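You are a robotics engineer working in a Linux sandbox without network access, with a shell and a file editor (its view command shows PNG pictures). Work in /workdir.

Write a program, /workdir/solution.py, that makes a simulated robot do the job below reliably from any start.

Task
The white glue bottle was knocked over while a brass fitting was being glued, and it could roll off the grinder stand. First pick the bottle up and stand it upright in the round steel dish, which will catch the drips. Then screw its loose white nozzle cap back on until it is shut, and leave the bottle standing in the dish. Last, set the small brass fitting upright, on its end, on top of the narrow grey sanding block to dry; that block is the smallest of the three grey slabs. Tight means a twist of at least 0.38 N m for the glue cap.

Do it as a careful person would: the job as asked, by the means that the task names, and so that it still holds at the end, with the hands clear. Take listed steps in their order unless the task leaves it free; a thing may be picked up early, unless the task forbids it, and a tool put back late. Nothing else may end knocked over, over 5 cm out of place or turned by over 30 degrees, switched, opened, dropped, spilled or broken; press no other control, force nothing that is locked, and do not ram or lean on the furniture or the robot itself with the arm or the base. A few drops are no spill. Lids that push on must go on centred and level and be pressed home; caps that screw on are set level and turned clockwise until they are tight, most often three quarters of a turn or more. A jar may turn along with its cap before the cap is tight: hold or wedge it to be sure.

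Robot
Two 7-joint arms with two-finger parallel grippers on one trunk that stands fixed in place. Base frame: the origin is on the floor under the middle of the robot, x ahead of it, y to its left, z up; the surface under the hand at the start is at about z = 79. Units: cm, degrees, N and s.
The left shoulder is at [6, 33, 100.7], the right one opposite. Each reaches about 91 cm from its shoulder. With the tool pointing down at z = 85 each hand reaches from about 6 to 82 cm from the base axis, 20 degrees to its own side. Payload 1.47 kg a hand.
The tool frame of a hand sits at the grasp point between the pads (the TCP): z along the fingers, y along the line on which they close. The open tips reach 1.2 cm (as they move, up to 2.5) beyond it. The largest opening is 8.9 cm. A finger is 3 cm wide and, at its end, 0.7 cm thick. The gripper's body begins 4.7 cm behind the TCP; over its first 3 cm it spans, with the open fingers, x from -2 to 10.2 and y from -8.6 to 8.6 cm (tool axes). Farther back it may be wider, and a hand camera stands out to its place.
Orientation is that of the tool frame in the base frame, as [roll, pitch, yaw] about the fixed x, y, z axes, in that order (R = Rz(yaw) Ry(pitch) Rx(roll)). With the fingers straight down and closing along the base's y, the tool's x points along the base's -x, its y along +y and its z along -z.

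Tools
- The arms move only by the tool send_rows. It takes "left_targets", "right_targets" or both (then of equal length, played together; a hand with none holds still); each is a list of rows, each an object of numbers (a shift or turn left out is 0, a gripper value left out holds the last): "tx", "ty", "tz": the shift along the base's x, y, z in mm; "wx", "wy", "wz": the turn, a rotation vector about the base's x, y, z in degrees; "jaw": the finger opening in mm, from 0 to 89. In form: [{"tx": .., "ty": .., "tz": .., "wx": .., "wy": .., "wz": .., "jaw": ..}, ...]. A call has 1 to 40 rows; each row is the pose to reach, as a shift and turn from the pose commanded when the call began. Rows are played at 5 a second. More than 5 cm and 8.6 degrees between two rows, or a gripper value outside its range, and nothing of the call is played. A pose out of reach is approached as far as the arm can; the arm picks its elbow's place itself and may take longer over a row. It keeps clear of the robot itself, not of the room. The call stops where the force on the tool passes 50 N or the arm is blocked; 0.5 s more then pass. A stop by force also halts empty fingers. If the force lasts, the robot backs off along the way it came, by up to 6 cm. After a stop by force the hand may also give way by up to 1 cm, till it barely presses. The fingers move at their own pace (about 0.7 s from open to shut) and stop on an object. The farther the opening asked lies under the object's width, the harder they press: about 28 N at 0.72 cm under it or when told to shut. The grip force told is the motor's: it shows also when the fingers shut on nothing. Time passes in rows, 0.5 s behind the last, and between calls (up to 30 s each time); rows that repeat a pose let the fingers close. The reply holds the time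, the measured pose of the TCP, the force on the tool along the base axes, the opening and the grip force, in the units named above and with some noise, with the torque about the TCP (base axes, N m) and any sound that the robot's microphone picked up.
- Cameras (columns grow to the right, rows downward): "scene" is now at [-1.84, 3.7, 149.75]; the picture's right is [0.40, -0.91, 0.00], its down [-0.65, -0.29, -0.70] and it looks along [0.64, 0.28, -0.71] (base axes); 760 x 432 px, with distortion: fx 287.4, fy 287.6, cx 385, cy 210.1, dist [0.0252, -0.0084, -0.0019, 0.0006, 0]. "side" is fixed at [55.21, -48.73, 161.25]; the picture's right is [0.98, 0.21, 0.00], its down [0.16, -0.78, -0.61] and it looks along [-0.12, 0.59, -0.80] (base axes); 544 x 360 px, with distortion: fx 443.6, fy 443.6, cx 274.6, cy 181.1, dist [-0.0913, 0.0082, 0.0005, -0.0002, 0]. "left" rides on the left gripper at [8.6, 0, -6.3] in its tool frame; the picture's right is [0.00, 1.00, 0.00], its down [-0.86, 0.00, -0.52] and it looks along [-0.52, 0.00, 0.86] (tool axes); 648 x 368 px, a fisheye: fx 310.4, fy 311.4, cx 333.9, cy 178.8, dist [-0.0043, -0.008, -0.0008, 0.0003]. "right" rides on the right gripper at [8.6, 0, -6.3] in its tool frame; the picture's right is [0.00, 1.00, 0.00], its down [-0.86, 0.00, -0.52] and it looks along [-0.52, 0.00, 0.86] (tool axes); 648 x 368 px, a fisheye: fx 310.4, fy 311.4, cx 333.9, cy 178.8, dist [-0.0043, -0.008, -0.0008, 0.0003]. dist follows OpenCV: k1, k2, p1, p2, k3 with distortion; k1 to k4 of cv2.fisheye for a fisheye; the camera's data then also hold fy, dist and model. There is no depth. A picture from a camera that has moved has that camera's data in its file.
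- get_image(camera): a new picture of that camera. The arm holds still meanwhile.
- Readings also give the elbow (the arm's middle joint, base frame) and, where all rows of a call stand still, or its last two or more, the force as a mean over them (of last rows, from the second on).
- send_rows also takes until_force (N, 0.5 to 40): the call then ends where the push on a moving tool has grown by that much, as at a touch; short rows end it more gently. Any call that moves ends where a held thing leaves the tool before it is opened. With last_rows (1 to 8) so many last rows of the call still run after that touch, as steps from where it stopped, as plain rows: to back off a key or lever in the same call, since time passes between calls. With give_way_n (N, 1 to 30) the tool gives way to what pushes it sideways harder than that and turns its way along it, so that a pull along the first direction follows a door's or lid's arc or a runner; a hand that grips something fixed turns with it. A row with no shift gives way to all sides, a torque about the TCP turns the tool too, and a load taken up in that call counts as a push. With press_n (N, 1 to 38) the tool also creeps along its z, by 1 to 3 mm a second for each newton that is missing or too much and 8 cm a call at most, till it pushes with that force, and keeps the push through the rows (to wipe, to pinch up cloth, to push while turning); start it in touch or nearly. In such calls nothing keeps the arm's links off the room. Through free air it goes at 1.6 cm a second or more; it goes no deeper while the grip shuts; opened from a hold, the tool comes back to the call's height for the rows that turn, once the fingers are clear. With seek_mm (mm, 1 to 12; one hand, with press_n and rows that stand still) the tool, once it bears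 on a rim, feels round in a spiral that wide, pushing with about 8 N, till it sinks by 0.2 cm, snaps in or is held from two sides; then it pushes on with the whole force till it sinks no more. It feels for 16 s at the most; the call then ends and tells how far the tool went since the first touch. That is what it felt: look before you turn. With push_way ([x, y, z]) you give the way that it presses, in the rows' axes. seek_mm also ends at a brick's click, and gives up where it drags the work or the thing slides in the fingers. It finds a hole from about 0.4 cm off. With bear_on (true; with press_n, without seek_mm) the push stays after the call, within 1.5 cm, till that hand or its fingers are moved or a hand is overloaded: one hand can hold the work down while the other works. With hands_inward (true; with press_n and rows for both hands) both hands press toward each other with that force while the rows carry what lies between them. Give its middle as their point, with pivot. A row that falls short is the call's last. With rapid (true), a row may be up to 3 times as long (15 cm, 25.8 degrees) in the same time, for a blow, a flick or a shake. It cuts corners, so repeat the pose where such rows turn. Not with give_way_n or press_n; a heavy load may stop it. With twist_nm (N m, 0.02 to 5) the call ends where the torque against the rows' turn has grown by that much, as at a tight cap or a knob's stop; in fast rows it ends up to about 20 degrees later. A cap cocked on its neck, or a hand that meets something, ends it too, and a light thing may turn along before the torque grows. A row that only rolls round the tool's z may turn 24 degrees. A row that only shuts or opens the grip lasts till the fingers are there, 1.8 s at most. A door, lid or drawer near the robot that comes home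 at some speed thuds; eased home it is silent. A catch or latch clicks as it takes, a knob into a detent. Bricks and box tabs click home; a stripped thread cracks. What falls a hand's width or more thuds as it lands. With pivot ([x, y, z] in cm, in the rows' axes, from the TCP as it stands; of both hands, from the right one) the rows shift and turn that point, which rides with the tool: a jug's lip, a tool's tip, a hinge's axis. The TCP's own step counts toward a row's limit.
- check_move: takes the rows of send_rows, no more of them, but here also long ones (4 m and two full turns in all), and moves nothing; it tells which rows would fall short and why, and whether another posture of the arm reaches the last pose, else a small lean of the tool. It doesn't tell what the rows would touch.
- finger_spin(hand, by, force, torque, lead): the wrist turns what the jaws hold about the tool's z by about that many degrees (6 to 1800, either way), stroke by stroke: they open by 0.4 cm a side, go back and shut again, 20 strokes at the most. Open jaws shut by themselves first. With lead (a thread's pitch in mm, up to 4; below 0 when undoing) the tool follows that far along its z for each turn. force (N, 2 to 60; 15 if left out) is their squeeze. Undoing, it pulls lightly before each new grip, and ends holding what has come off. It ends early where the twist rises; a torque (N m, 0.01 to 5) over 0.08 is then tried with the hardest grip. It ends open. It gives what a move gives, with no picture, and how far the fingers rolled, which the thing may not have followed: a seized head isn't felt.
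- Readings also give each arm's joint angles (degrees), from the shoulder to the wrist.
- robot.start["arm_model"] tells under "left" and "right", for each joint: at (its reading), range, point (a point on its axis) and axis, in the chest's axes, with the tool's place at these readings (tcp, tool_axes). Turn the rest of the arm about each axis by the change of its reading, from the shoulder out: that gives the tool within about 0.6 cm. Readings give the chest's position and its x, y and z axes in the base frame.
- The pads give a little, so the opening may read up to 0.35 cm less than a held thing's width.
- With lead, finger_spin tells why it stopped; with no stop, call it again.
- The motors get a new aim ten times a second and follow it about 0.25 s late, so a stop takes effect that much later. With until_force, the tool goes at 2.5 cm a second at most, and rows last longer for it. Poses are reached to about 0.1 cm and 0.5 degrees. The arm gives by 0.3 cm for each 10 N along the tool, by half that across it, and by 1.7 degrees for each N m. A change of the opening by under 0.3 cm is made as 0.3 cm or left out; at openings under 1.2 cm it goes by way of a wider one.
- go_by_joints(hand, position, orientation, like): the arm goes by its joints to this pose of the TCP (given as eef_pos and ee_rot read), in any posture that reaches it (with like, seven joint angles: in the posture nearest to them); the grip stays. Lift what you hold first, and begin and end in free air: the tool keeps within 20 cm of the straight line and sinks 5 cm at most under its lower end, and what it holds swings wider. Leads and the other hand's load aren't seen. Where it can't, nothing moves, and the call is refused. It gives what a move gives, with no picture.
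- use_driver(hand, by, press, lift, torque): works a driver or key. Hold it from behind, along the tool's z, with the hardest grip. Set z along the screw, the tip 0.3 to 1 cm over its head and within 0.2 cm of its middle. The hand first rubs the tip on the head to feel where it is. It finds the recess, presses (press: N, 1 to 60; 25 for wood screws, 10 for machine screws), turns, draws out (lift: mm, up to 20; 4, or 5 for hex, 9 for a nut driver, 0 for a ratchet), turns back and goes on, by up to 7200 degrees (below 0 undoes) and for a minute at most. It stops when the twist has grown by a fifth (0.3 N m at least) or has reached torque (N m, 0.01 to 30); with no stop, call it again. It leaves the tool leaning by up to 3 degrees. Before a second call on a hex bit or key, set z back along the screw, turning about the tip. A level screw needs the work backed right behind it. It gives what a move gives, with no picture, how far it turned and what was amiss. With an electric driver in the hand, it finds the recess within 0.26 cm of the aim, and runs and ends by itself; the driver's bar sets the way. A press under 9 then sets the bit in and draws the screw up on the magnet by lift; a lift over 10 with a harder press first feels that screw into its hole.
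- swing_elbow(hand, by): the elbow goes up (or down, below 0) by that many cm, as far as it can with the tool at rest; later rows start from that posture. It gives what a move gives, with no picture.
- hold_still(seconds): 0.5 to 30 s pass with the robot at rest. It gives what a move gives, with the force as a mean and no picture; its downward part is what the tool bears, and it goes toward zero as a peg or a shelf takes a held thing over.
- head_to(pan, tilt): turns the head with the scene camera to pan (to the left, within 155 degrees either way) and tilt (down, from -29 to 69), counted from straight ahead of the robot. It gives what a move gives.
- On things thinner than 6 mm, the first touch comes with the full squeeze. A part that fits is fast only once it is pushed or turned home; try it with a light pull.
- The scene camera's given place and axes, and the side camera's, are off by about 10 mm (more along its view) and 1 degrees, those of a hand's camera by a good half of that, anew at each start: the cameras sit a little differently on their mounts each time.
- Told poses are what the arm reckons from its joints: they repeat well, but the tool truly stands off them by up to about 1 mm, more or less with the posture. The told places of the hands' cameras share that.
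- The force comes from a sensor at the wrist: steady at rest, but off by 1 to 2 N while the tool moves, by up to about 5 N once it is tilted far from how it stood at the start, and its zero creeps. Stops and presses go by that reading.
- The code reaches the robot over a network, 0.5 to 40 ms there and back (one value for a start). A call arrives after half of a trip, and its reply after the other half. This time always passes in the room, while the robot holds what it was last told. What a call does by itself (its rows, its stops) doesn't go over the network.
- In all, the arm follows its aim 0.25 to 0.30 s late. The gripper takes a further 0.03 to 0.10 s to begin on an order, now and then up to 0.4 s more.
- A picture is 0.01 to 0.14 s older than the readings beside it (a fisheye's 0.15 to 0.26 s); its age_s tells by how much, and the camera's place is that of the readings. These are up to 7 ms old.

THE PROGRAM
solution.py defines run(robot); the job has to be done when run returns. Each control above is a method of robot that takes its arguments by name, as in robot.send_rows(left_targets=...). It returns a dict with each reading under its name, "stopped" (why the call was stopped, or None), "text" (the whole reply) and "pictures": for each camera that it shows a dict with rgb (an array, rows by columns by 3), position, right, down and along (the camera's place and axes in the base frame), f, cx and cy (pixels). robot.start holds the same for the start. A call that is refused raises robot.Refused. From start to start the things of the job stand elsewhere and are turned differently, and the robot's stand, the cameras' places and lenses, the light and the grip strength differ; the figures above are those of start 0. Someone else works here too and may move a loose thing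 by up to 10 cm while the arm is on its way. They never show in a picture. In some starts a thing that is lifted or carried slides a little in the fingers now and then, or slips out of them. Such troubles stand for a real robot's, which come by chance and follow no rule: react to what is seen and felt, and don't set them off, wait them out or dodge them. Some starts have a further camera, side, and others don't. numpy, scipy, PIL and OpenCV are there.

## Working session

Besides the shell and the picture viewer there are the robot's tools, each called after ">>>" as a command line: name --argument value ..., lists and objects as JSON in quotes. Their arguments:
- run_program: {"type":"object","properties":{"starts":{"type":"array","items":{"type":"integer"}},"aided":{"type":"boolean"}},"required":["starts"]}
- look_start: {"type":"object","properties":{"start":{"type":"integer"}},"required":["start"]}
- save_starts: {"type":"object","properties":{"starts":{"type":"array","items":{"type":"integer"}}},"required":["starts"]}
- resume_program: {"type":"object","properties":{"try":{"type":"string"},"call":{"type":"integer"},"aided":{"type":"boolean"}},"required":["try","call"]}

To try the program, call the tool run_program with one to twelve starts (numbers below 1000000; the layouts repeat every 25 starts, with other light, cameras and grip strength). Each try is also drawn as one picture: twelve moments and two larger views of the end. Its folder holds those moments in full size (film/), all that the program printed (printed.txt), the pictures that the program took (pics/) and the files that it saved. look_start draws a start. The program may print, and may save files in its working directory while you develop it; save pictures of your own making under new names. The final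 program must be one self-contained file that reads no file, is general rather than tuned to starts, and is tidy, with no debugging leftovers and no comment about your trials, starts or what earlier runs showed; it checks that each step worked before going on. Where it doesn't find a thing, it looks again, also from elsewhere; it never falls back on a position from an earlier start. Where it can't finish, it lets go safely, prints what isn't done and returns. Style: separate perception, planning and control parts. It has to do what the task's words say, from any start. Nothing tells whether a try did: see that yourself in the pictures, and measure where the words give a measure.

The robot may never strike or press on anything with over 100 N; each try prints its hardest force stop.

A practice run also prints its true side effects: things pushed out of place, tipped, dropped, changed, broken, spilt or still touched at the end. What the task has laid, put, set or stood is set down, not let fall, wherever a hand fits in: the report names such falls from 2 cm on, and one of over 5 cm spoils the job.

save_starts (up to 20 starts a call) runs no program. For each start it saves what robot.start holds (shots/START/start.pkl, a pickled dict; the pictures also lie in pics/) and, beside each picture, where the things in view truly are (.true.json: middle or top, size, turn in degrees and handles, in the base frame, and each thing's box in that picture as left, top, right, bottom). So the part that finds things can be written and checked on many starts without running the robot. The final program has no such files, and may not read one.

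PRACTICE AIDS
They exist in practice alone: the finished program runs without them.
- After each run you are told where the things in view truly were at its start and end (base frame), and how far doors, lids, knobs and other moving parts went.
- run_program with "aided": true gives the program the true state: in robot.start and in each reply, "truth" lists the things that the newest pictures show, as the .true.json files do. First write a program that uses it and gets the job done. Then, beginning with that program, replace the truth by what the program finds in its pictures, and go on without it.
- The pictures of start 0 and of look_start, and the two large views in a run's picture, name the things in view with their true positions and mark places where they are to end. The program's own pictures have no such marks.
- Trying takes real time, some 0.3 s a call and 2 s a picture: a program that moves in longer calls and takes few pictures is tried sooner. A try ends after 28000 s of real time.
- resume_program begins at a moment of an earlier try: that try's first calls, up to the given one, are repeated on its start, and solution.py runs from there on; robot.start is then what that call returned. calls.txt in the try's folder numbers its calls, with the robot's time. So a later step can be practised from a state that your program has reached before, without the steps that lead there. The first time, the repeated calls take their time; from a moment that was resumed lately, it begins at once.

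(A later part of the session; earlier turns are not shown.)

>>> run_program --starts '[11,12,13,14,15,16]' --aided true

```text
start 11: the program ran to its end; ended at 349 s after 210 calls; force stops 0; side effects: none; picture: runs/020_start11/film.png
truly, at the start (base frame, cm): wood glue bottle middle [44.3, 10.1, 82.6], turned -90.0 degrees; steel parts dish middle [56.8, -11.3, 81.1], turned -173.0 degrees; brass fitting middle [55.0, 6.0, 80.6], turned -90.0 degrees; grey sanding block middle [78.1, 1.7, 84.0], turned -145.0 degrees; eye shield middle [67.0, -18.4, 106.1], turned to 0.0 degrees (shut 100.0, open 0.0); tool rest middle [58.6, -18.5, 88.0], slid to 0.0 (shut 0.0, open 2.2); tool rest clamp knob middle [57.7, -22.1, 87.1], turned to 180.0 degrees (shut 0.0, open 180.0); glue cap middle [45.0, -10.0, 81.1], turned -90.0 degrees; grinding wheel middle [69.2, -18.7, 89.7], turned to 0.0 degrees (shut 0.0, open 360.0); belt roller middle [42.9, -40.3, 87.9], turned to 0.0 degrees (shut 0.0, open 360.0); fittings box middle [65.2, 16.6, 89.0], turned -57.0 degrees; grinder switch middle [60.7, -29.5, 82.1], turned to -14.0 degrees (shut -14.0, open 14.0); concrete paver middle [62.4, 33.7, 81.5], turned -57.0 degrees; clear fittings pack middle [71.1, 16.1, 86.8], turned -57.0 degrees; grey lapping stone middle [68.5, 37.7, 85.5], turned -31.0 degrees
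truly, at the end (base frame, cm): wood glue bottle middle [57.1, -10.7, 88.7], turned 140.0 degrees; steel parts dish middle [56.8, -11.3, 81.1], turned -173.0 degrees; brass fitting middle [75.4, -0.2, 87.6], turned -121.0 degrees; grey sanding block middle [78.2, 1.6, 84.0], turned -145.0 degrees; belt roller middle [42.9, -40.3, 87.9], turned to 0.0 degrees (shut 0.0, open 360.0); quench pot middle [47.0, -60.0, 83.5], turned -90.0 degrees
truly, parts that move: eye shield turns from 100 (shut) to 0 (open) degrees: 0 at the start, 0 to 0 on the way, 0 at the end; tool rest slides from 0 (shut) to 22 (open) mm: 0 at the start, 0 to 0 on the way, 0 at the end; tool rest clamp knob turns from 0 (shut) to 180 (open) degrees: 180 at the start, 180 to 180 on the way, 180 at the end; grinding wheel turns from 0 (shut) to 360 (open) degrees: 0 at the start, 0 to 0 on the way, 0 at the end; belt roller turns from 0 (shut) to 360 (open) degrees: 0 at the start, 0 to 0 on the way, 0 at the end; grinder switch turns from -14 (shut) to 14 (open) degrees: -14 at the start, -14 to -14 on the way, -14 at the end
done: stand the glue bottle in the dish
cap tightened to 0.55 N m
done: screw the cap on
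done: stand the brass fitting on the block

start 12: the program ran to its end; ended at 370 s after 222 calls; force stops 0; side effects: none; picture: runs/020_start12/film.png
truly, at the start (base frame, cm): wood glue bottle middle [34.3, 10.1, 82.6], turned -90.0 degrees; steel parts dish middle [46.4, -9.2, 81.1], turned 34.0 degrees; brass fitting middle [45.0, 6.0, 80.6], turned -90.0 degrees; grey sanding block middle [68.2, 1.6, 84.0], turned -145.0 degrees; eye shield middle [57.0, -18.4, 106.1], turned to 0.0 degrees (shut 100.0, open 0.0); tool rest middle [48.6, -18.5, 88.0], slid to 0.0 (shut 0.0, open 2.2); tool rest clamp knob middle [47.7, -22.1, 87.1], turned to 180.0 degrees (shut 0.0, open 180.0); glue cap middle [35.0, -10.0, 81.1], turned -90.0 degrees; fittings box middle [55.2, 16.6, 89.0], turned -57.0 degrees; grinding wheel middle [59.2, -18.7, 89.7], turned to 0.0 degrees (shut 0.0, open 360.0); clear fittings pack middle [61.1, 16.1, 86.8], turned -57.0 degrees; grinder switch middle [50.7, -29.5, 82.1], turned to -14.0 degrees (shut -14.0, open 14.0); belt roller middle [32.9, -40.3, 87.9], turned to 0.0 degrees (shut 0.0, open 360.0); concrete paver middle [52.4, 33.7, 81.5], turned -57.0 degrees; grey lapping stone middle [58.5, 37.7, 85.5], turned -31.0 degrees; wide pine packer middle [68.2, 1.8, 80.5], turned -145.0 degrees
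truly, at the end (base frame, cm): wood glue bottle middle [46.4, -9.4, 88.7], turned 130.0 degrees; steel parts dish middle [46.4, -9.2, 81.1], turned 34.0 degrees; brass fitting middle [68.0, 1.4, 87.6], turned -104.0 degrees; grey sanding block middle [68.2, 1.6, 84.0], turned -145.0 degrees; belt roller middle [32.9, -40.3, 87.9], turned to 0.0 degrees (shut 0.0, open 360.0); tool rest clamp knob middle [47.7, -22.1, 87.1], turned to 180.0 degrees (shut 0.0, open 180.0); glue cap middle [46.4, -9.4, 99.2], turned -20.0 degrees; eye shield middle [57.0, -18.4, 106.1], turned to 0.0 degrees (shut 100.0, open 0.0); tool rest middle [48.6, -18.5, 88.0], slid to 0.0 (shut 0.0, open 2.2); quench pot middle [37.0, -60.0, 83.5], turned -90.0 degrees; grinder switch middle [50.7, -29.5, 82.1], turned to -14.0 degrees (shut -14.0, open 14.0); concrete paver middle [52.4, 33.7, 81.5], turned -57.0 degrees; grey lapping stone middle [58.5, 37.7, 85.5], turned -31.0 degrees; fittings box middle [55.2, 16.6, 89.0], turned -57.0 degrees
truly, parts that move: eye shield turns from 100 (shut) to 0 (open) degrees: 0 at the start, 0 to 0 on the way, 0 at the end; tool rest slides from 0 (shut) to 22 (open) mm: 0 at the start, 0 to 0 on the way, 0 at the end; tool rest clamp knob turns from 0 (shut) to 180 (open) degrees: 180 at the start, 180 to 180 on the way, 180 at the end; grinding wheel turns from 0 (shut) to 360 (open) degrees: 0 at the start, 0 to 0 on the way, 0 at the end; grinder switch turns from -14 (shut) to 14 (open) degrees: -14 at the start, -14 to -14 on the way, -14 at the end; belt roller turns from 0 (shut) to 360 (open) degrees: 0 at the start, 0 to 0 on the way, 0 at the end
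done: stand the glue bottle in the dish
cap tightened to 0.54 N m
done: screw the cap on
done: stand the brass fitting on the block

start 13: the program ran to its end; ended at 369 s after 223 calls; force stops 0; side effects: none; picture: runs/020_start13/film.png
truly, at the start (base frame, cm): wood glue bottle middle [39.3, 15.1, 82.6], turned -90.0 degrees; steel parts dish middle [50.5, -5.1, 81.1], turned -9.0 degrees; brass fitting middle [50.0, 11.0, 80.6], turned -90.0 degrees; grey sanding block middle [73.1, 6.7, 84.0], turned -145.0 degrees; eye shield middle [62.0, -13.4, 106.1], turned to 0.0 degrees (shut 100.0, open 0.0); tool rest middle [53.6, -13.5, 88.0], slid to 0.0 (shut 0.0, open 2.2); tool rest clamp knob middle [52.7, -17.1, 87.1], turned to 180.0 degrees (shut 0.0, open 180.0); grinding wheel middle [64.2, -13.7, 89.7], turned to 0.0 degrees (shut 0.0, open 360.0); glue cap middle [40.0, -5.0, 81.1], turned -90.0 degrees; grinder switch middle [55.7, -24.5, 82.1], turned to -14.0 degrees (shut -14.0, open 14.0); belt roller middle [37.9, -35.3, 87.9], turned to 0.0 degrees (shut 0.0, open 360.0); fittings box middle [60.2, 21.6, 89.0], turned -57.0 degrees; concrete paver middle [57.4, 38.7, 81.5], turned -57.0 degrees; clear fittings pack middle [66.1, 21.1, 86.8], turned -57.0 degrees; grey lapping stone middle [63.5, 42.7, 85.5], turned -31.0 degrees; orange rag middle [77.4, -5.2, 83.1], its own corners [[68.6, -0.3, 79.5], [67.3, -9.6, 79.2], [88.5, -13.3, 80.3], [87.2, 7.6, 81.0]], 49% lying open
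truly, at the end (base frame, cm): wood glue bottle middle [50.0, -5.1, 88.7], turned 129.0 degrees; steel parts dish middle [50.5, -5.1, 81.1], turned -9.0 degrees; brass fitting middle [72.7, 6.3, 87.6], turned -91.0 degrees; grey sanding block middle [73.2, 6.6, 84.0], turned -145.0 degrees; belt roller middle [37.9, -35.3, 87.9], turned to 0.0 degrees (shut 0.0, open 360.0); quench pot middle [42.0, -55.0, 83.5], turned -90.0 degrees; tool rest clamp knob middle [52.7, -17.1, 87.1], turned to 180.0 degrees (shut 0.0, open 180.0); glue cap middle [50.0, -5.1, 99.2], turned -3.0 degrees
truly, parts that move: eye shield turns from 100 (shut) to 0 (open) degrees: 0 at the start, 0 to 0 on the way, 0 at the end; tool rest slides from 0 (shut) to 22 (open) mm: 0 at the start, 0 to 0 on the way, 0 at the end; tool rest clamp knob turns from 0 (shut) to 180 (open) degrees: 180 at the start, 180 to 180 on the way, 180 at the end; grinding wheel turns from 0 (shut) to 360 (open) degrees: 0 at the start, 0 to 0 on the way, 0 at the end; grinder switch turns from -14 (shut) to 14 (open) degrees: -14 at the start, -14 to -14 on the way, -14 at the end; belt roller turns from 0 (shut) to 360 (open) degrees: 0 at the start, 0 to 0 on the way, 0 at the end
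done: stand the glue bottle in the dish
cap tightened to 0.52 N m
done: screw the cap on
done: stand the brass fitting on the block

start 14: the program ran to its end; ended at 356 s after 214 calls; force stops 0; side effects: none; picture: runs/020_start14/film.png
truly, at the start (base frame, cm): wood glue bottle middle [39.3, 15.1, 82.6], turned -90.0 degrees; steel parts dish middle [50.7, -1.5, 81.1], turned 87.0 degrees; brass fitting middle [50.0, 11.0, 80.6], turned -90.0 degrees; grey sanding block middle [73.1, 6.7, 84.0], turned -145.0 degrees; eye shield middle [62.0, -13.4, 106.1], turned to 0.0 degrees (shut 100.0, open 0.0); fittings box middle [60.2, 21.6, 89.0], turned -57.0 degrees; tool rest middle [53.6, -13.5, 88.0], slid to 0.0 (shut 0.0, open 2.2); tool rest clamp knob middle [52.7, -17.1, 87.1], turned to 180.0 degrees (shut 0.0, open 180.0); glue cap middle [40.0, -5.0, 81.1], turned -90.0 degrees; clear fittings pack middle [66.1, 21.1, 86.8], turned -57.0 degrees; grinding wheel middle [64.2, -13.7, 89.7], turned to 0.0 degrees (shut 0.0, open 360.0); belt roller middle [37.9, -35.3, 87.9], turned to 0.0 degrees (shut 0.0, open 360.0); concrete paver middle [57.4, 38.7, 81.5], turned -57.0 degrees; grinder switch middle [55.7, -24.5, 82.1], turned to -14.0 degrees (shut -14.0, open 14.0); grey lapping stone middle [63.5, 42.7, 85.5], turned -31.0 degrees
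truly, at the end (base frame, cm): wood glue bottle middle [50.7, -1.3, 88.7], turned 153.0 degrees; steel parts dish middle [50.7, -1.5, 81.1], turned 87.0 degrees; brass fitting middle [72.9, 6.6, 87.6], turned -130.0 degrees; grey sanding block middle [73.2, 6.6, 84.0], turned -145.0 degrees; belt roller middle [37.9, -35.3, 87.9], turned to 0.0 degrees (shut 0.0, open 360.0); quench pot middle [42.0, -55.0, 83.5], turned -90.0 degrees; tool rest clamp knob middle [52.7, -17.1, 87.1], turned to 180.0 degrees (shut 0.0, open 180.0)
truly, parts that move: eye shield turns from 100 (shut) to 0 (open) degrees: 0 at the start, 0 to 0 on the way, 0 at the end; tool rest slides from 0 (shut) to 22 (open) mm: 0 at the start, 0 to 0 on the way, 0 at the end; tool rest clamp knob turns from 0 (shut) to 180 (open) degrees: 180 at the start, 180 to 180 on the way, 180 at the end; grinding wheel turns from 0 (shut) to 360 (open) degrees: 0 at the start, 0 to 0 on the way, 0 at the end; belt roller turns from 0 (shut) to 360 (open) degrees: 0 at the start, 0 to 0 on the way, 0 at the end; grinder switch turns from -14 (shut) to 14 (open) degrees: -14 at the start, -14 to -14 on the way, -14 at the end
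done: stand the glue bottle in the dish
cap tightened to 0.54 N m
done: screw the cap on
done: stand the brass fitting on the block

start 15: the program ran to its end; ended at 359 s after 223 calls; force stops 0; side effects: none; picture: runs/020_start15/film.png
truly, at the start (base frame, cm): wood glue bottle middle [34.3, 10.1, 82.6], turned -90.0 degrees; steel parts dish middle [46.6, -10.4, 81.1], turned 49.0 degrees; brass fitting middle [45.0, 6.0, 80.6], turned -90.0 degrees; grey sanding block middle [68.2, 1.6, 84.0], turned -145.0 degrees; eye shield middle [57.0, -18.4, 106.1], turned to 0.0 degrees (shut 100.0, open 0.0); tool rest middle [48.6, -18.5, 88.0], slid to 0.0 (shut 0.0, open 2.2); tool rest clamp knob middle [47.7, -22.1, 87.1], turned to 180.0 degrees (shut 0.0, open 180.0); fittings box middle [55.2, 16.6, 89.0], turned -57.0 degrees; grinding wheel middle [59.2, -18.7, 89.7], turned to 0.0 degrees (shut 0.0, open 360.0); glue cap middle [35.0, -10.0, 81.1], turned -90.0 degrees; belt roller middle [32.9, -40.3, 87.9], turned to 0.0 degrees (shut 0.0, open 360.0); clear fittings pack middle [61.1, 16.1, 86.8], turned -57.0 degrees; grinder switch middle [50.7, -29.5, 82.1], turned to -14.0 degrees (shut -14.0, open 14.0); concrete paver middle [52.4, 33.7, 81.5], turned -57.0 degrees; grey lapping stone middle [58.5, 37.7, 85.5], turned -31.0 degrees
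truly, at the end (base frame, cm): wood glue bottle middle [46.1, -10.4, 88.7], turned 130.0 degrees; steel parts dish middle [46.6, -10.4, 81.1], turned 49.0 degrees; brass fitting middle [68.0, 1.4, 87.6], turned -91.0 degrees; grey sanding block middle [68.2, 1.6, 84.0], turned -145.0 degrees; belt roller middle [32.9, -40.3, 87.9], turned to 0.0 degrees (shut 0.0, open 360.0); glue cap middle [46.1, -10.4, 99.2], turned -2.0 degrees; tool rest clamp knob middle [47.7, -22.1, 87.1], turned to 180.0 degrees (shut 0.0, open 180.0); eye shield middle [57.0, -18.4, 106.1], turned to 0.0 degrees (shut 100.0, open 0.0); tool rest middle [48.6, -18.5, 88.0], slid to 0.0 (shut 0.0, open 2.2); quench pot middle [37.0, -60.0, 83.5], turned -90.0 degrees; rusty steel wedge middle [46.5, 64.0, 90.7], turned -12.0 degrees; grinder switch middle [50.7, -29.5, 82.1], turned to -14.0 degrees (shut -14.0, open 14.0); concrete paver middle [52.4, 33.7, 81.5], turned -57.0 degrees; grey lapping stone middle [58.5, 37.7, 85.5], turned -31.0 degrees; fittings box middle [55.2, 16.6, 89.0], turned -57.0 degrees
truly, parts that move: eye shield turns from 100 (shut) to 0 (open) degrees: 0 at the start, 0 to 0 on the way, 0 at the end; tool rest slides from 0 (shut) to 22 (open) mm: 0 at the start, 0 to 0 on the way, 0 at the end; tool rest clamp knob turns from 0 (shut) to 180 (open) degrees: 180 at the start, 180 to 180 on the way, 180 at the end; grinding wheel turns from 0 (shut) to 360 (open) degrees: 0 at the start, 0 to 0 on the way, 0 at the end; belt roller turns from 0 (shut) to 360 (open) degrees: 0 at the start, 0 to 0 on the way, 0 at the end; grinder switch turns from -14 (shut) to 14 (open) degrees: -14 at the start, -14 to -14 on the way, -14 at the end
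done: stand the glue bottle in the dish
cap tightened to 0.51 N m
done: screw the cap on
done: stand the brass fitting on the block

start 16: the program did not end by itself; ended at 80 s after 76 calls; force stops 0; side effects: none; picture: runs/020_start16/film.png
truly, at the start (base frame, cm): wood glue bottle middle [39.3, 5.1, 82.6], turned -90.0 degrees; steel parts dish middle [50.1, -14.8, 81.1], turned -12.0 degrees; brass fitting middle [50.0, 1.0, 80.6], turned -90.0 degrees; grey sanding block middle [73.1, -3.4, 84.0], turned -145.0 degrees; tool rest middle [53.6, -23.5, 88.0], slid to 0.0 (shut 0.0, open 2.2); tool rest clamp knob middle [52.7, -27.1, 87.1], turned to 180.0 degrees (shut 0.0, open 180.0); eye shield middle [62.0, -23.4, 106.1], turned to 0.0 degrees (shut 100.0, open 0.0); fittings box middle [60.2, 11.6, 89.0], turned -57.0 degrees; glue cap middle [40.0, -15.0, 81.1], turned -90.0 degrees; grinding wheel middle [64.2, -23.7, 89.7], turned to 0.0 degrees (shut 0.0, open 360.0); clear fittings pack middle [66.1, 11.1, 86.8], turned -57.0 degrees; belt roller middle [37.9, -45.3, 87.9], turned to 0.0 degrees (shut 0.0, open 360.0); grinder switch middle [55.7, -34.5, 82.1], turned to -14.0 degrees (shut -14.0, open 14.0); concrete paver middle [57.4, 28.7, 81.5], turned -57.0 degrees; grey lapping stone middle [63.5, 32.7, 85.5], turned -31.0 degrees; wide pine packer middle [73.2, -3.2, 80.5], turned -145.0 degrees
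truly, at the end (base frame, cm): wood glue bottle middle [39.3, 5.1, 82.6], turned -90.0 degrees; steel parts dish middle [50.1, -14.8, 81.1], turned -12.0 degrees; brass fitting middle [50.0, 1.0, 80.6], turned -90.0 degrees; grey sanding block middle [73.1, -3.4, 84.0], turned -145.0 degrees; eye shield middle [62.0, -23.4, 106.1], turned to 0.0 degrees (shut 100.0, open 0.0); tool rest middle [53.6, -23.5, 88.0], slid to 0.0 (shut 0.0, open 2.2); glue cap middle [40.0, -15.0, 81.1], turned -90.0 degrees; tool rest clamp knob middle [52.7, -27.1, 87.1], turned to 180.0 degrees (shut 0.0, open 180.0); fittings box middle [60.2, 11.6, 89.0], turned -57.0 degrees; grinding wheel middle [64.2, -23.7, 89.7], turned to 0.0 degrees (shut 0.0, open 360.0); clear fittings pack middle [66.1, 11.1, 86.8], turned -57.0 degrees; rusty steel wedge middle [51.5, 59.0, 90.7], turned -12.0 degrees; grinder switch middle [55.7, -34.5, 82.1], turned to -14.0 degrees (shut -14.0, open 14.0); wide pine packer middle [73.2, -3.2, 80.5], turned -145.0 degrees
truly, parts that move: tool rest slides from 0 (shut) to 22 (open) mm: 0 at the start, 0 to 0 on the way, 0 at the end; tool rest clamp knob turns from 0 (shut) to 180 (open) degrees: 180 at the start, 180 to 180 on the way, 180 at the end; eye shield turns from 100 (shut) to 0 (open) degrees: 0 at the start, 0 to 0 on the way, 0 at the end; grinding wheel turns from 0 (shut) to 360 (open) degrees: 0 at the start, 0 to 0 on the way, 0 at the end; belt roller turns from 0 (shut) to 360 (open) degrees: 0 at the start, 0 to 0 on the way, 0 at the end; grinder switch turns from -14 (shut) to 14 (open) degrees: -14 at the start, -14 to -14 on the way, -14 at the end
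```

```bash
cd /workdir && ls runs | tail -12 && echo ---- && ls runs/020_start16 && echo ---- && tail -30 runs/020_start16/printed.txt; echo ----; tail -20 runs/020_start16/log.txt; echo ---; tail -5 runs/020_start16/calls.txt; free -m
```

```text
018_start4
018_start9
019_start10
019_start4
019_start6
019_start7
020_start11
020_start12
020_start13
020_start14
020_start15
020_start16
----
calls.txt
film
film.png
log.txt
pics
printed.txt
solution.py
v011.pkl
v014.pkl
v017.pkl
v020.pkl
v023.pkl
v026.pkl
v029.pkl
v032.pkl
v035.pkl
v039.pkl
v048.pkl
v051.pkl
v054.pkl
v057.pkl
v060.pkl
v063.pkl
v066.pkl
v069.pkl
v072.pkl
v076.pkl
----
----
---
72 74.1 s get_image
73 76.7 s go_by_joints
74 78.5 s go_by_joints
75 79.5 s hold_still
76 79.5 s get_image
               total        used        free      shared  buff/cache   available
Mem:            3984         344        3586          13         277        3639
Swap:              0           0           0
```

```bash
cd /workdir && wc -l src/* dev/tail.py && cat build.sh && cat dev/logs.sh && dev/logs.sh 6
```

```text
  206 src/1a_models.py
   70 src/1b_shapes.py
   38 src/1c_things.py
  194 src/2a_views.py
  173 src/2b_find.py
  123 src/2c_scene.py
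  412 src/3_planning.py
  118 src/4_control.py
  404 src/5_job.py
  110 dev/tail.py
 1848 total
#!/bin/sh
# build.sh [dev ATTEMPTS [RUN CALL]]: concatenates src/*.py (plus dev hooks) into solution.py
cd /workdir; cat src/*.py > solution.py
if [ "$1" = dev ]; then cat dev/tail.py >> solution.py; echo "ATTEMPTS=${2:-2}; RESUME='$3 $4'.split(); DROP='$DROP'.split()" >> solution.py; fi
python3 -m py_compile solution.py
#!/bin/sh
# logs.sh N [full]: brief logs of the last N runs
cd /workdir; for d in $(ls -d runs/*/ | sort | tail -$1); do echo "== $d"
if [ "$2" = full ]; then cut -c1-170 $d/log.txt; else grep -E 'setback|MISSED|DROPPED|AFTER|False|while|refused|tighten|twists|aim|holds|grip |not done|end,|Error|survey' $d/log.txt | grep -v regrip | sed -E 's/ true \[[^]]*\]//' | cut -c1-150; fi; done
== runs/020_start11/
78s c75 survey 190s lock [77.8  1.6 83.7] 0 ttle [44.4 10.1 82.6] 90 dish [ 56.8 -11.2  81.1] 0  cap [45.  -9.9 81.1] 0 ting [55.   6.  80.6] 0
145s c99 grip glue bottle [0.76, 0.76, 0.75] [8.12 0.17 2.76] [-0.97 -0.01 -0.25] 7.13 25.1 err [0.02 0.13 0.57] tilt 0.7/0
221s c141 grip glue cap [0.68, 0.67, 0.66] [0.29 0.11 2.15] [ 0.04 -0.   -1.  ] 3.57 24.4 err [-0.03  0.46  0.6 ] tilt 2.3/0
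221s c141 aim [0.66] [ 57.17 -10.66  97.06] [57.1, -10.7, 88.7]
237s c148 holds True 0.46 [3.65, 0.67, -3.63]
268s c168 cap tightened to 0.55 N m
268s c168 twists [ 0.   -0.01  0.    0.    0.32  0.36  0.41  0.49  0.55]
326s c198 grip brass fitting [0.74, 0.74, 0.74] [1.25 0.03 2.88] [-0.58  0.01 -0.81] 2.64 25.3 err [ 0.12  0.11 -0.11] tilt 1.2/1
348s c210 end, real 746
== runs/020_start12/
75s c73 survey 223s lock [68.   1.5 83.7] 0 ttle [34.4 10.2 82.6] 90 dish [46.5 -9.1 81.1] 0  cap [ 35.1 -10.   81.1] 0 ting [45.   6.1 80.6] 0
143s c98 grip glue bottle [0.78, 0.78, 0.78] [7.74 0.18 3.65] [-0.93 -0.   -0.36] 7.1 22.5 err [0.06 0.18 0.56] tilt 0.5/0
236s c152 grip glue cap [0.7, 0.69, 0.69] [-0.02  0.08  3.24] [-0.01  0.01 -1.  ] 3.55 23.4 err [-0.14  0.11 -0.04] tilt 0.7/0
236s c152 aim [0.83] [46.27 -9.36 97.07] [46.3, -9.4, 88.7]
253s c159 holds True -0.28 [1.3, 1.16, -5.23]
285s c179 cap tightened to 0.54 N m
285s c179 twists [-0.01  0.   -0.01  0.    0.31  0.36  0.42  0.49  0.54]
348s c210 grip brass fitting [0.69, 0.68, 0.68] [0.57 0.07 2.89] [-0.25  0.01 -0.97] 2.44 22.0 err [0.   0.18 0.05] tilt 0.6/1
370s c222 end, real 833
== runs/020_start13/
78s c77 survey 203s lock [72.6  6.5 83.8] 0 ttle [39.3 15.1 82.6] 90 dish [50.5 -5.1 81.1] 0  cap [40.  -5.  81.1] 0 ting [50.  11.  80.6] 0
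145s c101 grip glue bottle [0.72, 0.71, 0.71] [8.06 0.06 2.79] [-0.96 -0.   -0.26] 7.11 27.2 err [0.04 0.18 0.66] tilt 0.1/0
232s c152 grip glue cap [0.67, 0.67, 0.67] [-0.09  0.03  2.86] [ 0.  0. -1.] 3.56 26.7 err [-0.01 -0.04 -0.07] tilt 0.2/0
232s c152 aim [0.66] [49.91 -5.16 97.08] [49.9, -5.2, 88.7]
249s c159 holds True 0.2 [0.9, 1.39, -6.93]
282s c179 cap tightened to 0.52 N m
282s c179 twists [-0.01 -0.01  0.   -0.01  0.32  0.39  0.42  0.46  0.51]
347s c211 grip brass fitting [0.68, 0.66, 0.66] [ 1.03 -0.01  2.95] [-0.42 -0.   -0.91] 2.69 27.7 err [ 0.13  0.06 -0.06] tilt 0.3/0
369s c223 end, real 820
== runs/020_start14/
78s c76 survey 197s lock [73.   6.5 83.6] 0 ttle [39.3 15.2 82.6] 90 dish [50.7 -1.4 81.1] 0  cap [40.1 -5.  81.1] 0 ting [49.9 11.1 80.6] 0
147s c102 grip glue bottle [0.81, 0.81, 0.81] [8.28 0.11 3.73] [-0.94 -0.01 -0.35] 7.12 28.0 err [-0.03  0.09  0.21] tilt 0.6/0
224s c145 grip glue cap [0.72, 0.72, 0.72] [0.01 0.13 2.78] [-0.01 -0.   -1.  ] 3.56 27.0 err [ 0.04 -0.14 -0.02] tilt 0.4/0
224s c145 aim [0.61] [50.78 -1.48 97.05] [50.7, -1.4, 88.7]
240s c152 holds True -0.25 [-1.93, 0.87, -7.41]
270s c172 cap tightened to 0.54 N m
270s c172 twists [0.02 0.03 0.02 0.01 0.31 0.38 0.44 0.5  0.55]
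336s c203 grip brass fitting [0.72, 0.71, 0.71] [0.71 0.08 2.93] [-0.27 -0.   -0.96] 2.44 27.7 err [ 0.01  0.14 -0.15] tilt 1.0/1
356s c214 end, real 820
== runs/020_start15/
78s c76 survey 212s lock [67.9  1.6 83.7] 0 ttle [34.4 10.1 82.6] 90 dish [ 46.7 -10.3  81.1] 0  cap [35.1 -9.9 81.1] 0 ting [45.1  6.  80.6] 0
144s c101 grip glue bottle [0.8, 0.8, 0.8] [7.82 0.16 3.63] [-0.94 -0.   -0.35] 7.12 22.9 err [0.11 0.11 0.51] tilt 0.6/0
232s c154 grip glue cap [0.75, 0.74, 0.73] [0.01 0.04 2.89] [-0.  0. -1.] 3.56 22.5 err [ 0.06  0.05 -0.01] tilt 0.2/0
232s c154 aim [0.76] [ 46.15 -10.31  97.08] [46.1, -10.3, 88.7]
248s c161 holds True -0.23 [-0.5, 1.4, -5.36]
279s c181 cap tightened to 0.51 N m
279s c181 twists [ 0.   -0.01  0.    0.    0.25  0.37  0.42  0.48  0.51]
338s c211 grip brass fitting [0.69, 0.68, 0.68] [ 1.09 -0.    2.86] [-0.41  0.   -0.91] 2.68 23.4 err [0.11 0.15 0.06] tilt 0.7/0
359s c223 end, real 814
== runs/020_start16/
```

```bash
cd /workdir && cat src/1a_models.py src/1b_shapes.py src/1c_things.py
```

```text
"""Stand the glue bottle in the dish, screw its cap on, and set the brass fitting on the sanding block.

The file has five parts: models, perception, planning, control, and the job that joins them.
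Lengths are in cm, angles in degrees, forces in N, and places in the robot's base frame.
"""
import itertools
from contextlib import suppress
from dataclasses import dataclass, replace
from functools import lru_cache

import cv2
import numpy as np
from scipy import ndimage
from scipy.optimize import least_squares
from scipy.spatial.distance import cdist
from scipy.spatial.transform import Rotation

# ======================================================================================
# Models: geometry, the things of the job, and the robot
# ======================================================================================

X, Y, Z = np.eye(3)
TOOL_DOWN = np.diag([-1.0, 1.0, -1.0])
SIDE = {"left": 1, "right": -1}
OTHER = {"left": "right", "right": "left"}
TABLE_Z = 79.0
FULL_OPENING = 8.9


class Setback(Exception):
    """A step did not work; the job looks again and tries anew."""


class NoWay(Setback):
    """There is no clear way for an arm to where it should go."""


def length(vectors):
    return np.linalg.norm(vectors, axis=-1)


def unit(vectors):
    return vectors / (length(vectors)[..., None] + 1e-12)


def rotation(rotvec):
    return cv2.Rodrigues(np.radians(np.asarray(rotvec, float)))[0]


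def rotation_vector(matrix):
    return Rotation.from_matrix(matrix).as_rotvec(degrees=True)


def angle_between(a, b):
    return np.degrees(np.arctan2(length(np.cross(a, b)), a @ b))


def swing(a, b):
    """The smallest rotation vector that takes direction a to direction b."""
    axis = np.cross(a, b)
    return (unit(axis) if length(axis) > 1e-9 else X) * angle_between(a, b)


def wrapped(angle):
    return (angle + 180) % 360 - 180


def heading(yaw):
    return rotation(yaw * Z) @ X


def bearing(vector):
    return np.degrees(np.arctan2(vector[1], vector[0]))


def tool_axes(yaw, lean=0.0):
    """Fingers down, camera on the side opposite to `yaw`; `lean` swings the fingertips toward `yaw`."""
    return rotation(yaw * Z) @ rotation(-lean * Y) @ TOOL_DOWN


class Pose:
    """A place `p` with axes `R`. Calling it maps points from its own frame to the outer one."""

    def __init__(self, p, R=np.eye(3)):
        self.p = np.array(p, float)
        self.R = R

    def __call__(self, points):
        return self.p + np.asarray(points, float) @ self.R.T

    def __matmul__(self, other):
        return Pose(self(other.p), self.R @ other.R)

    @property
    def axis(self):
        return self.R[:, 2]

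    @property
    def tilt(self):
        return angle_between(self.axis, Z)

    def inverse(self):
        return Pose(-self.p @ self.R, self.R.T)

    def shifted(self, shift):
        return Pose(self.p + shift, self.R)

    def backed(self, distance):
        return self.shifted(-distance * self.axis)

    def turned(self, rotvec, about):
        turn = rotation(rotvec)
        return Pose(about + turn @ (self.p - about), turn @ self.R)


def capsule(a, b, radius):
    """A row of spheres (x, y, z, r) from a to b."""
    a, b = np.asarray(a, float), np.asarray(b, float)
    count = int(np.ceil(length(b - a) / radius)) + 1
    return np.c_[np.linspace(a, b, count), np.full(count, radius)]


def placed(spheres, pose):
    return np.c_[pose(spheres[:, :3]), spheres[:, 3]]


def sphere_distance(points, spheres):
    """How far each point lies outside the nearest of the spheres."""
    return (cdist(points.reshape(-1, 3), spheres[:, :3]) - spheres[:, 3]).min(1).reshape(points.shape[:-1])


def finger_reach(opening):
    """How far the fingertips stand out beyond the TCP."""
    return np.interp(opening, [2.0, 4.0, 6.0, FULL_OPENING], [2.5, 2.35, 2.05, 1.2])


@lru_cache(maxsize=64)
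def gripper_spheres(opening):
    """The gripper with its camera as spheres in the tool frame."""
    tip = finger_reach(opening)
    parts = [capsule([0, 0, -10], [0, 0, -16], 4.2), capsule([5, 0, -12], [7.5, 0, -10], 2.2)]
    for side in (-1, 1):
        pad = side * (opening / 2 + 0.5)
        parts += [capsule([x, pad, tip - 0.55], [x, pad + side * 0.2, tip - 4.5], 0.6) for x in (-1, 1)]
        parts += [capsule([0, pad + side * 1.0, tip - 5.5], [0, pad + side * 2.0, tip - 7.5], 1.7),
                  capsule([0, pad + side * 1.5, tip - 8.0], [0, side * 4.0, -10.5], 2.0),
                  [[0, side * 2.0, -9.5, 3.8], [-4.5, side * 1.3, -10.5, 2.9], [9.0, side * 0.8, -7.2, 2.7]]]
    return np.vstack(parts)


class Arm:
    """Kinematics of one arm, from the model that the robot gives."""

    def __init__(self, start, hand):
        model = start["arm_model"][hand]
        chest = Pose(start["chest position"], np.array(start["chest axes"]).T)
        self.zero = np.array(model["at"])
        self.limits = np.array(model["range"]).T + [[3], [-3]]
        self.points = chest(model["point"])
        self.axes = unit(np.array(model["axis"]) @ chest.R.T)
        self.tool = chest @ Pose(model["tcp"], np.array(model["tool_axes"]).T)

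    def forward(self, joints):
        """The tool's pose, with a point on each joint's axis and those axes."""
        R, shift, points, axes = np.eye(3), np.zeros(3), [], []
        for point, axis, change in zip(self.points, self.axes, joints - self.zero):
            points.append(R @ point + shift)
            axes.append(R @ axis)
            R = R @ rotation(axis * change)
            shift = points[-1] - R @ point
        return Pose(shift, R) @ self.tool, np.array(points), np.array(axes)

    def rolled(self, joints, goal):
        """The joints with the last one set so that the tool is spun about its own axis like `goal`."""
        tool, _, axes = self.forward(joints)
        aligned = rotation(swing(tool.axis, goal.axis)) @ tool.R
        roll = bearing(aligned.T @ goal.R[:, 0]) * np.sign(axes[6] @ tool.axis)
        return np.r_[joints[:6], wrapped(joints[6] + roll)]

    def solve(self, goal, joints, rounds=8, any_roll=False):
        """The joints nearest to the given ones that reach `goal`, or None.
        With `any_roll` the last joint may go round the other way."""
        for _ in range(rounds):
            tool, points, axes = self.forward(joints)
            miss = np.r_[goal.p - tool.p, 20 * cv2.Rodrigues(goal.R @ tool.R.T)[0].ravel()]
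            if length(miss) < 0.1:
                return joints
            jacobian = np.vstack([np.cross(axes, tool.p - points).T, 20 * axes.T])
            step = jacobian.T @ np.linalg.solve(jacobian @ jacobian.T + np.eye(6), miss)
            joints = joints + np.degrees(step) * min(1, 0.4 / np.abs(step).max())
            roll = wrapped(joints[6])
            joints = joints.clip(*self.limits)
            if any_roll:
                joints[6] = roll
        return None

    def link_spheres(self, joints):
        """The arm from above the elbow to the flange as spheres."""
        tool, points, axes = self.forward(joints)
        shoulder, elbow, wrist = points[0], points[3], points[4]
        bend = wrist - axes[4] * ((wrist - elbow) @ axes[4])
        return np.vstack([capsule((shoulder + elbow) / 2, elbow, 7.0), capsule(bend, wrist, 5.5),
                          capsule(wrist - 2.5 * axes[5], wrist + 2.5 * axes[5], 5.0),
                          capsule(tool([0, 0, -25]), tool([0, 0, -18]), 4.6)])


class RoundShape:
    """A solid of revolution about its own z. `profile` lists (radius, height) from the foot up."""

    CELL = 0.05

    def __init__(self, profile):
        profile = np.array(profile, float)
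        self.corners = np.vstack([[0, profile[0, 1]], profile, [0, profile[-1, 1]]])
        self.normals = unit(np.diff(self.corners, axis=0))[:, ::-1] * [1, -1]
        self.radius, self.height = profile.max(0)
        self.middle = np.array([0, 0, self.height / 2])
        section = np.zeros(np.rint(profile.max(0) / self.CELL).astype(int)[::-1] + 1, np.uint8)
        cv2.fillPoly(section, [np.rint(self.corners / self.CELL).astype(np.int32)], 1)
        section = np.pad(section, ((1, 1), (0, 1))) > 0
        self.field = self.CELL * (ndimage.distance_transform_edt(~section) - ndimage.distance_transform_edt(section))
        rings = np.vstack([np.linspace(a, b, int(length(b - a) / 2) + 1, endpoint=False)
                           for a, b in zip(self.corners[1:], self.corners[2:])])
        self.surface = np.array([r * heading(yaw) + h * Z for r, h in rings for yaw in range(0, 360, 30)])

    def distance(self, points):
        """How far points, in the shape's own frame, lie outside it (below 0: inside)."""
        cells = np.stack([points[..., 2] / self.CELL + 1, length(points[..., :2]) / self.CELL], -1)
        nearest = np.rint(cells).astype(int).clip(0, np.array(self.field.shape) - 1)
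        return self.field[nearest[..., 0], nearest[..., 1]] + self.CELL * length(cells - nearest)

    def outline(self, eye, spacing):
        """Points of the edges that are seen from `eye`, with the directions of those edges."""
        points, directions = [], []
        for (r, h), below, above in zip(self.corners[1:-1], self.normals, self.normals[1:]):
            angles = np.linspace(0, 2 * np.pi, int(2 * np.pi * r / spacing) + 2)[:-1]
            out = np.c_[np.cos(angles), np.sin(angles), 0 * angles]
            first, second = (n[0] * (out @ eye - r) + n[1] * (eye[2] - h) > 0 for n in (below, above))
            edge = (first != second) | (first & second & (below @ above < 0.5))
            points.append(r * out[edge] + h * Z)
            directions.append(np.cross(Z, out[edge]))
        for low, high, normal in zip(self.corners, self.corners[1:], self.normals):
            cosine = (normal @ low - normal[1] * eye[2]) / (normal[0] * length(eye[:2]) + 1e-9)
            count = int(round(length(high - low) / spacing))
            if abs(cosine) < 1 and count:
                steps = low + (np.arange(count)[:, None] + 0.5) / count * (high - low)
                for side in (-1, 1):
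                    plane = np.array([heading(bearing(eye) + side * np.degrees(np.arccos(cosine))), Z])
                    points.append(steps @ plane)
                    directions.append(np.tile(unit(high - low) @ plane, (count, 1)))
        points, directions = np.vstack(points), np.vstack(directions)
        sight = points + np.geomspace(0.4, self.height + self.radius, 20)[:, None, None] * unit(eye - points)
        seen = self.distance(sight).min(0) > -0.08
        return points[seen], directions[seen]


class SlabShape:
    """A box that lies on its own x-y plane."""

    def __init__(self, size):
        self.size = np.array(size, float)
        self.radius, self.height = length(self.size[:2]) / 2, self.size[2]
        self.middle = np.array([0, 0, self.height / 2])
        self.surface = self.middle + self.size * list(itertools.product((-0.5, 0.5), repeat=3))

    def distance(self, points):
        beyond = np.abs(points - self.middle) - self.size / 2
        return length(beyond.clip(0)) + np.minimum(beyond.max(-1), 0)

    def outline(self, eye, spacing):
        """Points along the rim of the top face, with the rim's directions."""
        corners = self.size * [[0.5, 0.5, 1], [-0.5, 0.5, 1], [-0.5, -0.5, 1], [0.5, -0.5, 1]]
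        sides = [np.linspace(a, b, int(length(b - a) / spacing))[1:-1] for a, b in zip(corners, np.roll(corners, 1, 0))]
        return np.vstack(sides), np.vstack([np.tile(unit(side[-1] - side[0]), (len(side), 1)) for side in sides])


@dataclass(frozen=True)
class Thing:
    name: str
    shape: object
    rests: tuple        # for each way it can lie: its tilt, and the height at which it is best seen
    colour: tuple       # weights of log RGB that make it stand out; None if only its edges do
    contrast: float     # by how much it then stands out at least
    width: float = 0.0  # between the fingers

    def resting(self, tilt, yaw, spot):
        """Its pose with its middle over `spot` and its lowest point at the height of that spot."""
        R = rotation(yaw * Z) @ rotation(tilt * Y)
        return Pose(spot - (R @ self.shape.middle) * [1, 1, 0] - (self.shape.surface @ R[2]).min() * Z, R)

    def centre(self, pose):
        return pose(self.shape.middle)

    def is_near(self, a, b):
        return length(self.centre(a) - self.centre(b)) < 0.8 and angle_between(a.axis, b.axis) < 1 + 50 / self.shape.height

    def lowest(self, pose):
        return pose(self.shape.surface)[:, 2].min()


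WHITE, BRASS, GREY = (0, 0, 1), (-1, 2, -1), (-1, 0, 1)
DISH_FLOOR = 1.4
BOTTLE = Thing("glue bottle", RoundShape([(3.55, 0), (3.62, 13.1), (1.55, 15.95), (1.55, 16.6)]),
               rests=((90, 3.6), (0, 9.0)), colour=WHITE, contrast=0.4, width=7.15)
CAP = Thing("glue cap", RoundShape([(1.8, 0), (1.8, 1.6), (0.55, 1.65), (0.3, 4.2)]),
            rests=((0, 1.5), (90, 1.8), (120, 1.7)), colour=WHITE, contrast=0.35, width=3.6)
FITTING = Thing("brass fitting", RoundShape([(1.05, 0), (1.05, 1.2), (1.3, 1.2), (1.3, 2.0), (1.05, 2.0),
                                             (1.05, 3.2), (0.65, 3.2), (0.65, 0.1)]),
                rests=((0, 1.6), (90, 1.25)), colour=BRASS, contrast=0.2, width=2.5)
DISH = Thing("steel dish", RoundShape([(4.2, 0), (6.0, 4.2), (5.7, 4.2), (4.95, DISH_FLOOR)]),
             rests=((0, 4.1),), colour=None, contrast=0.1)
BLOCK = Thing("sanding block", SlabShape((19.7, 8.0, 4.0)), rests=((0, 3.9),), colour=GREY, contrast=0.2)
```

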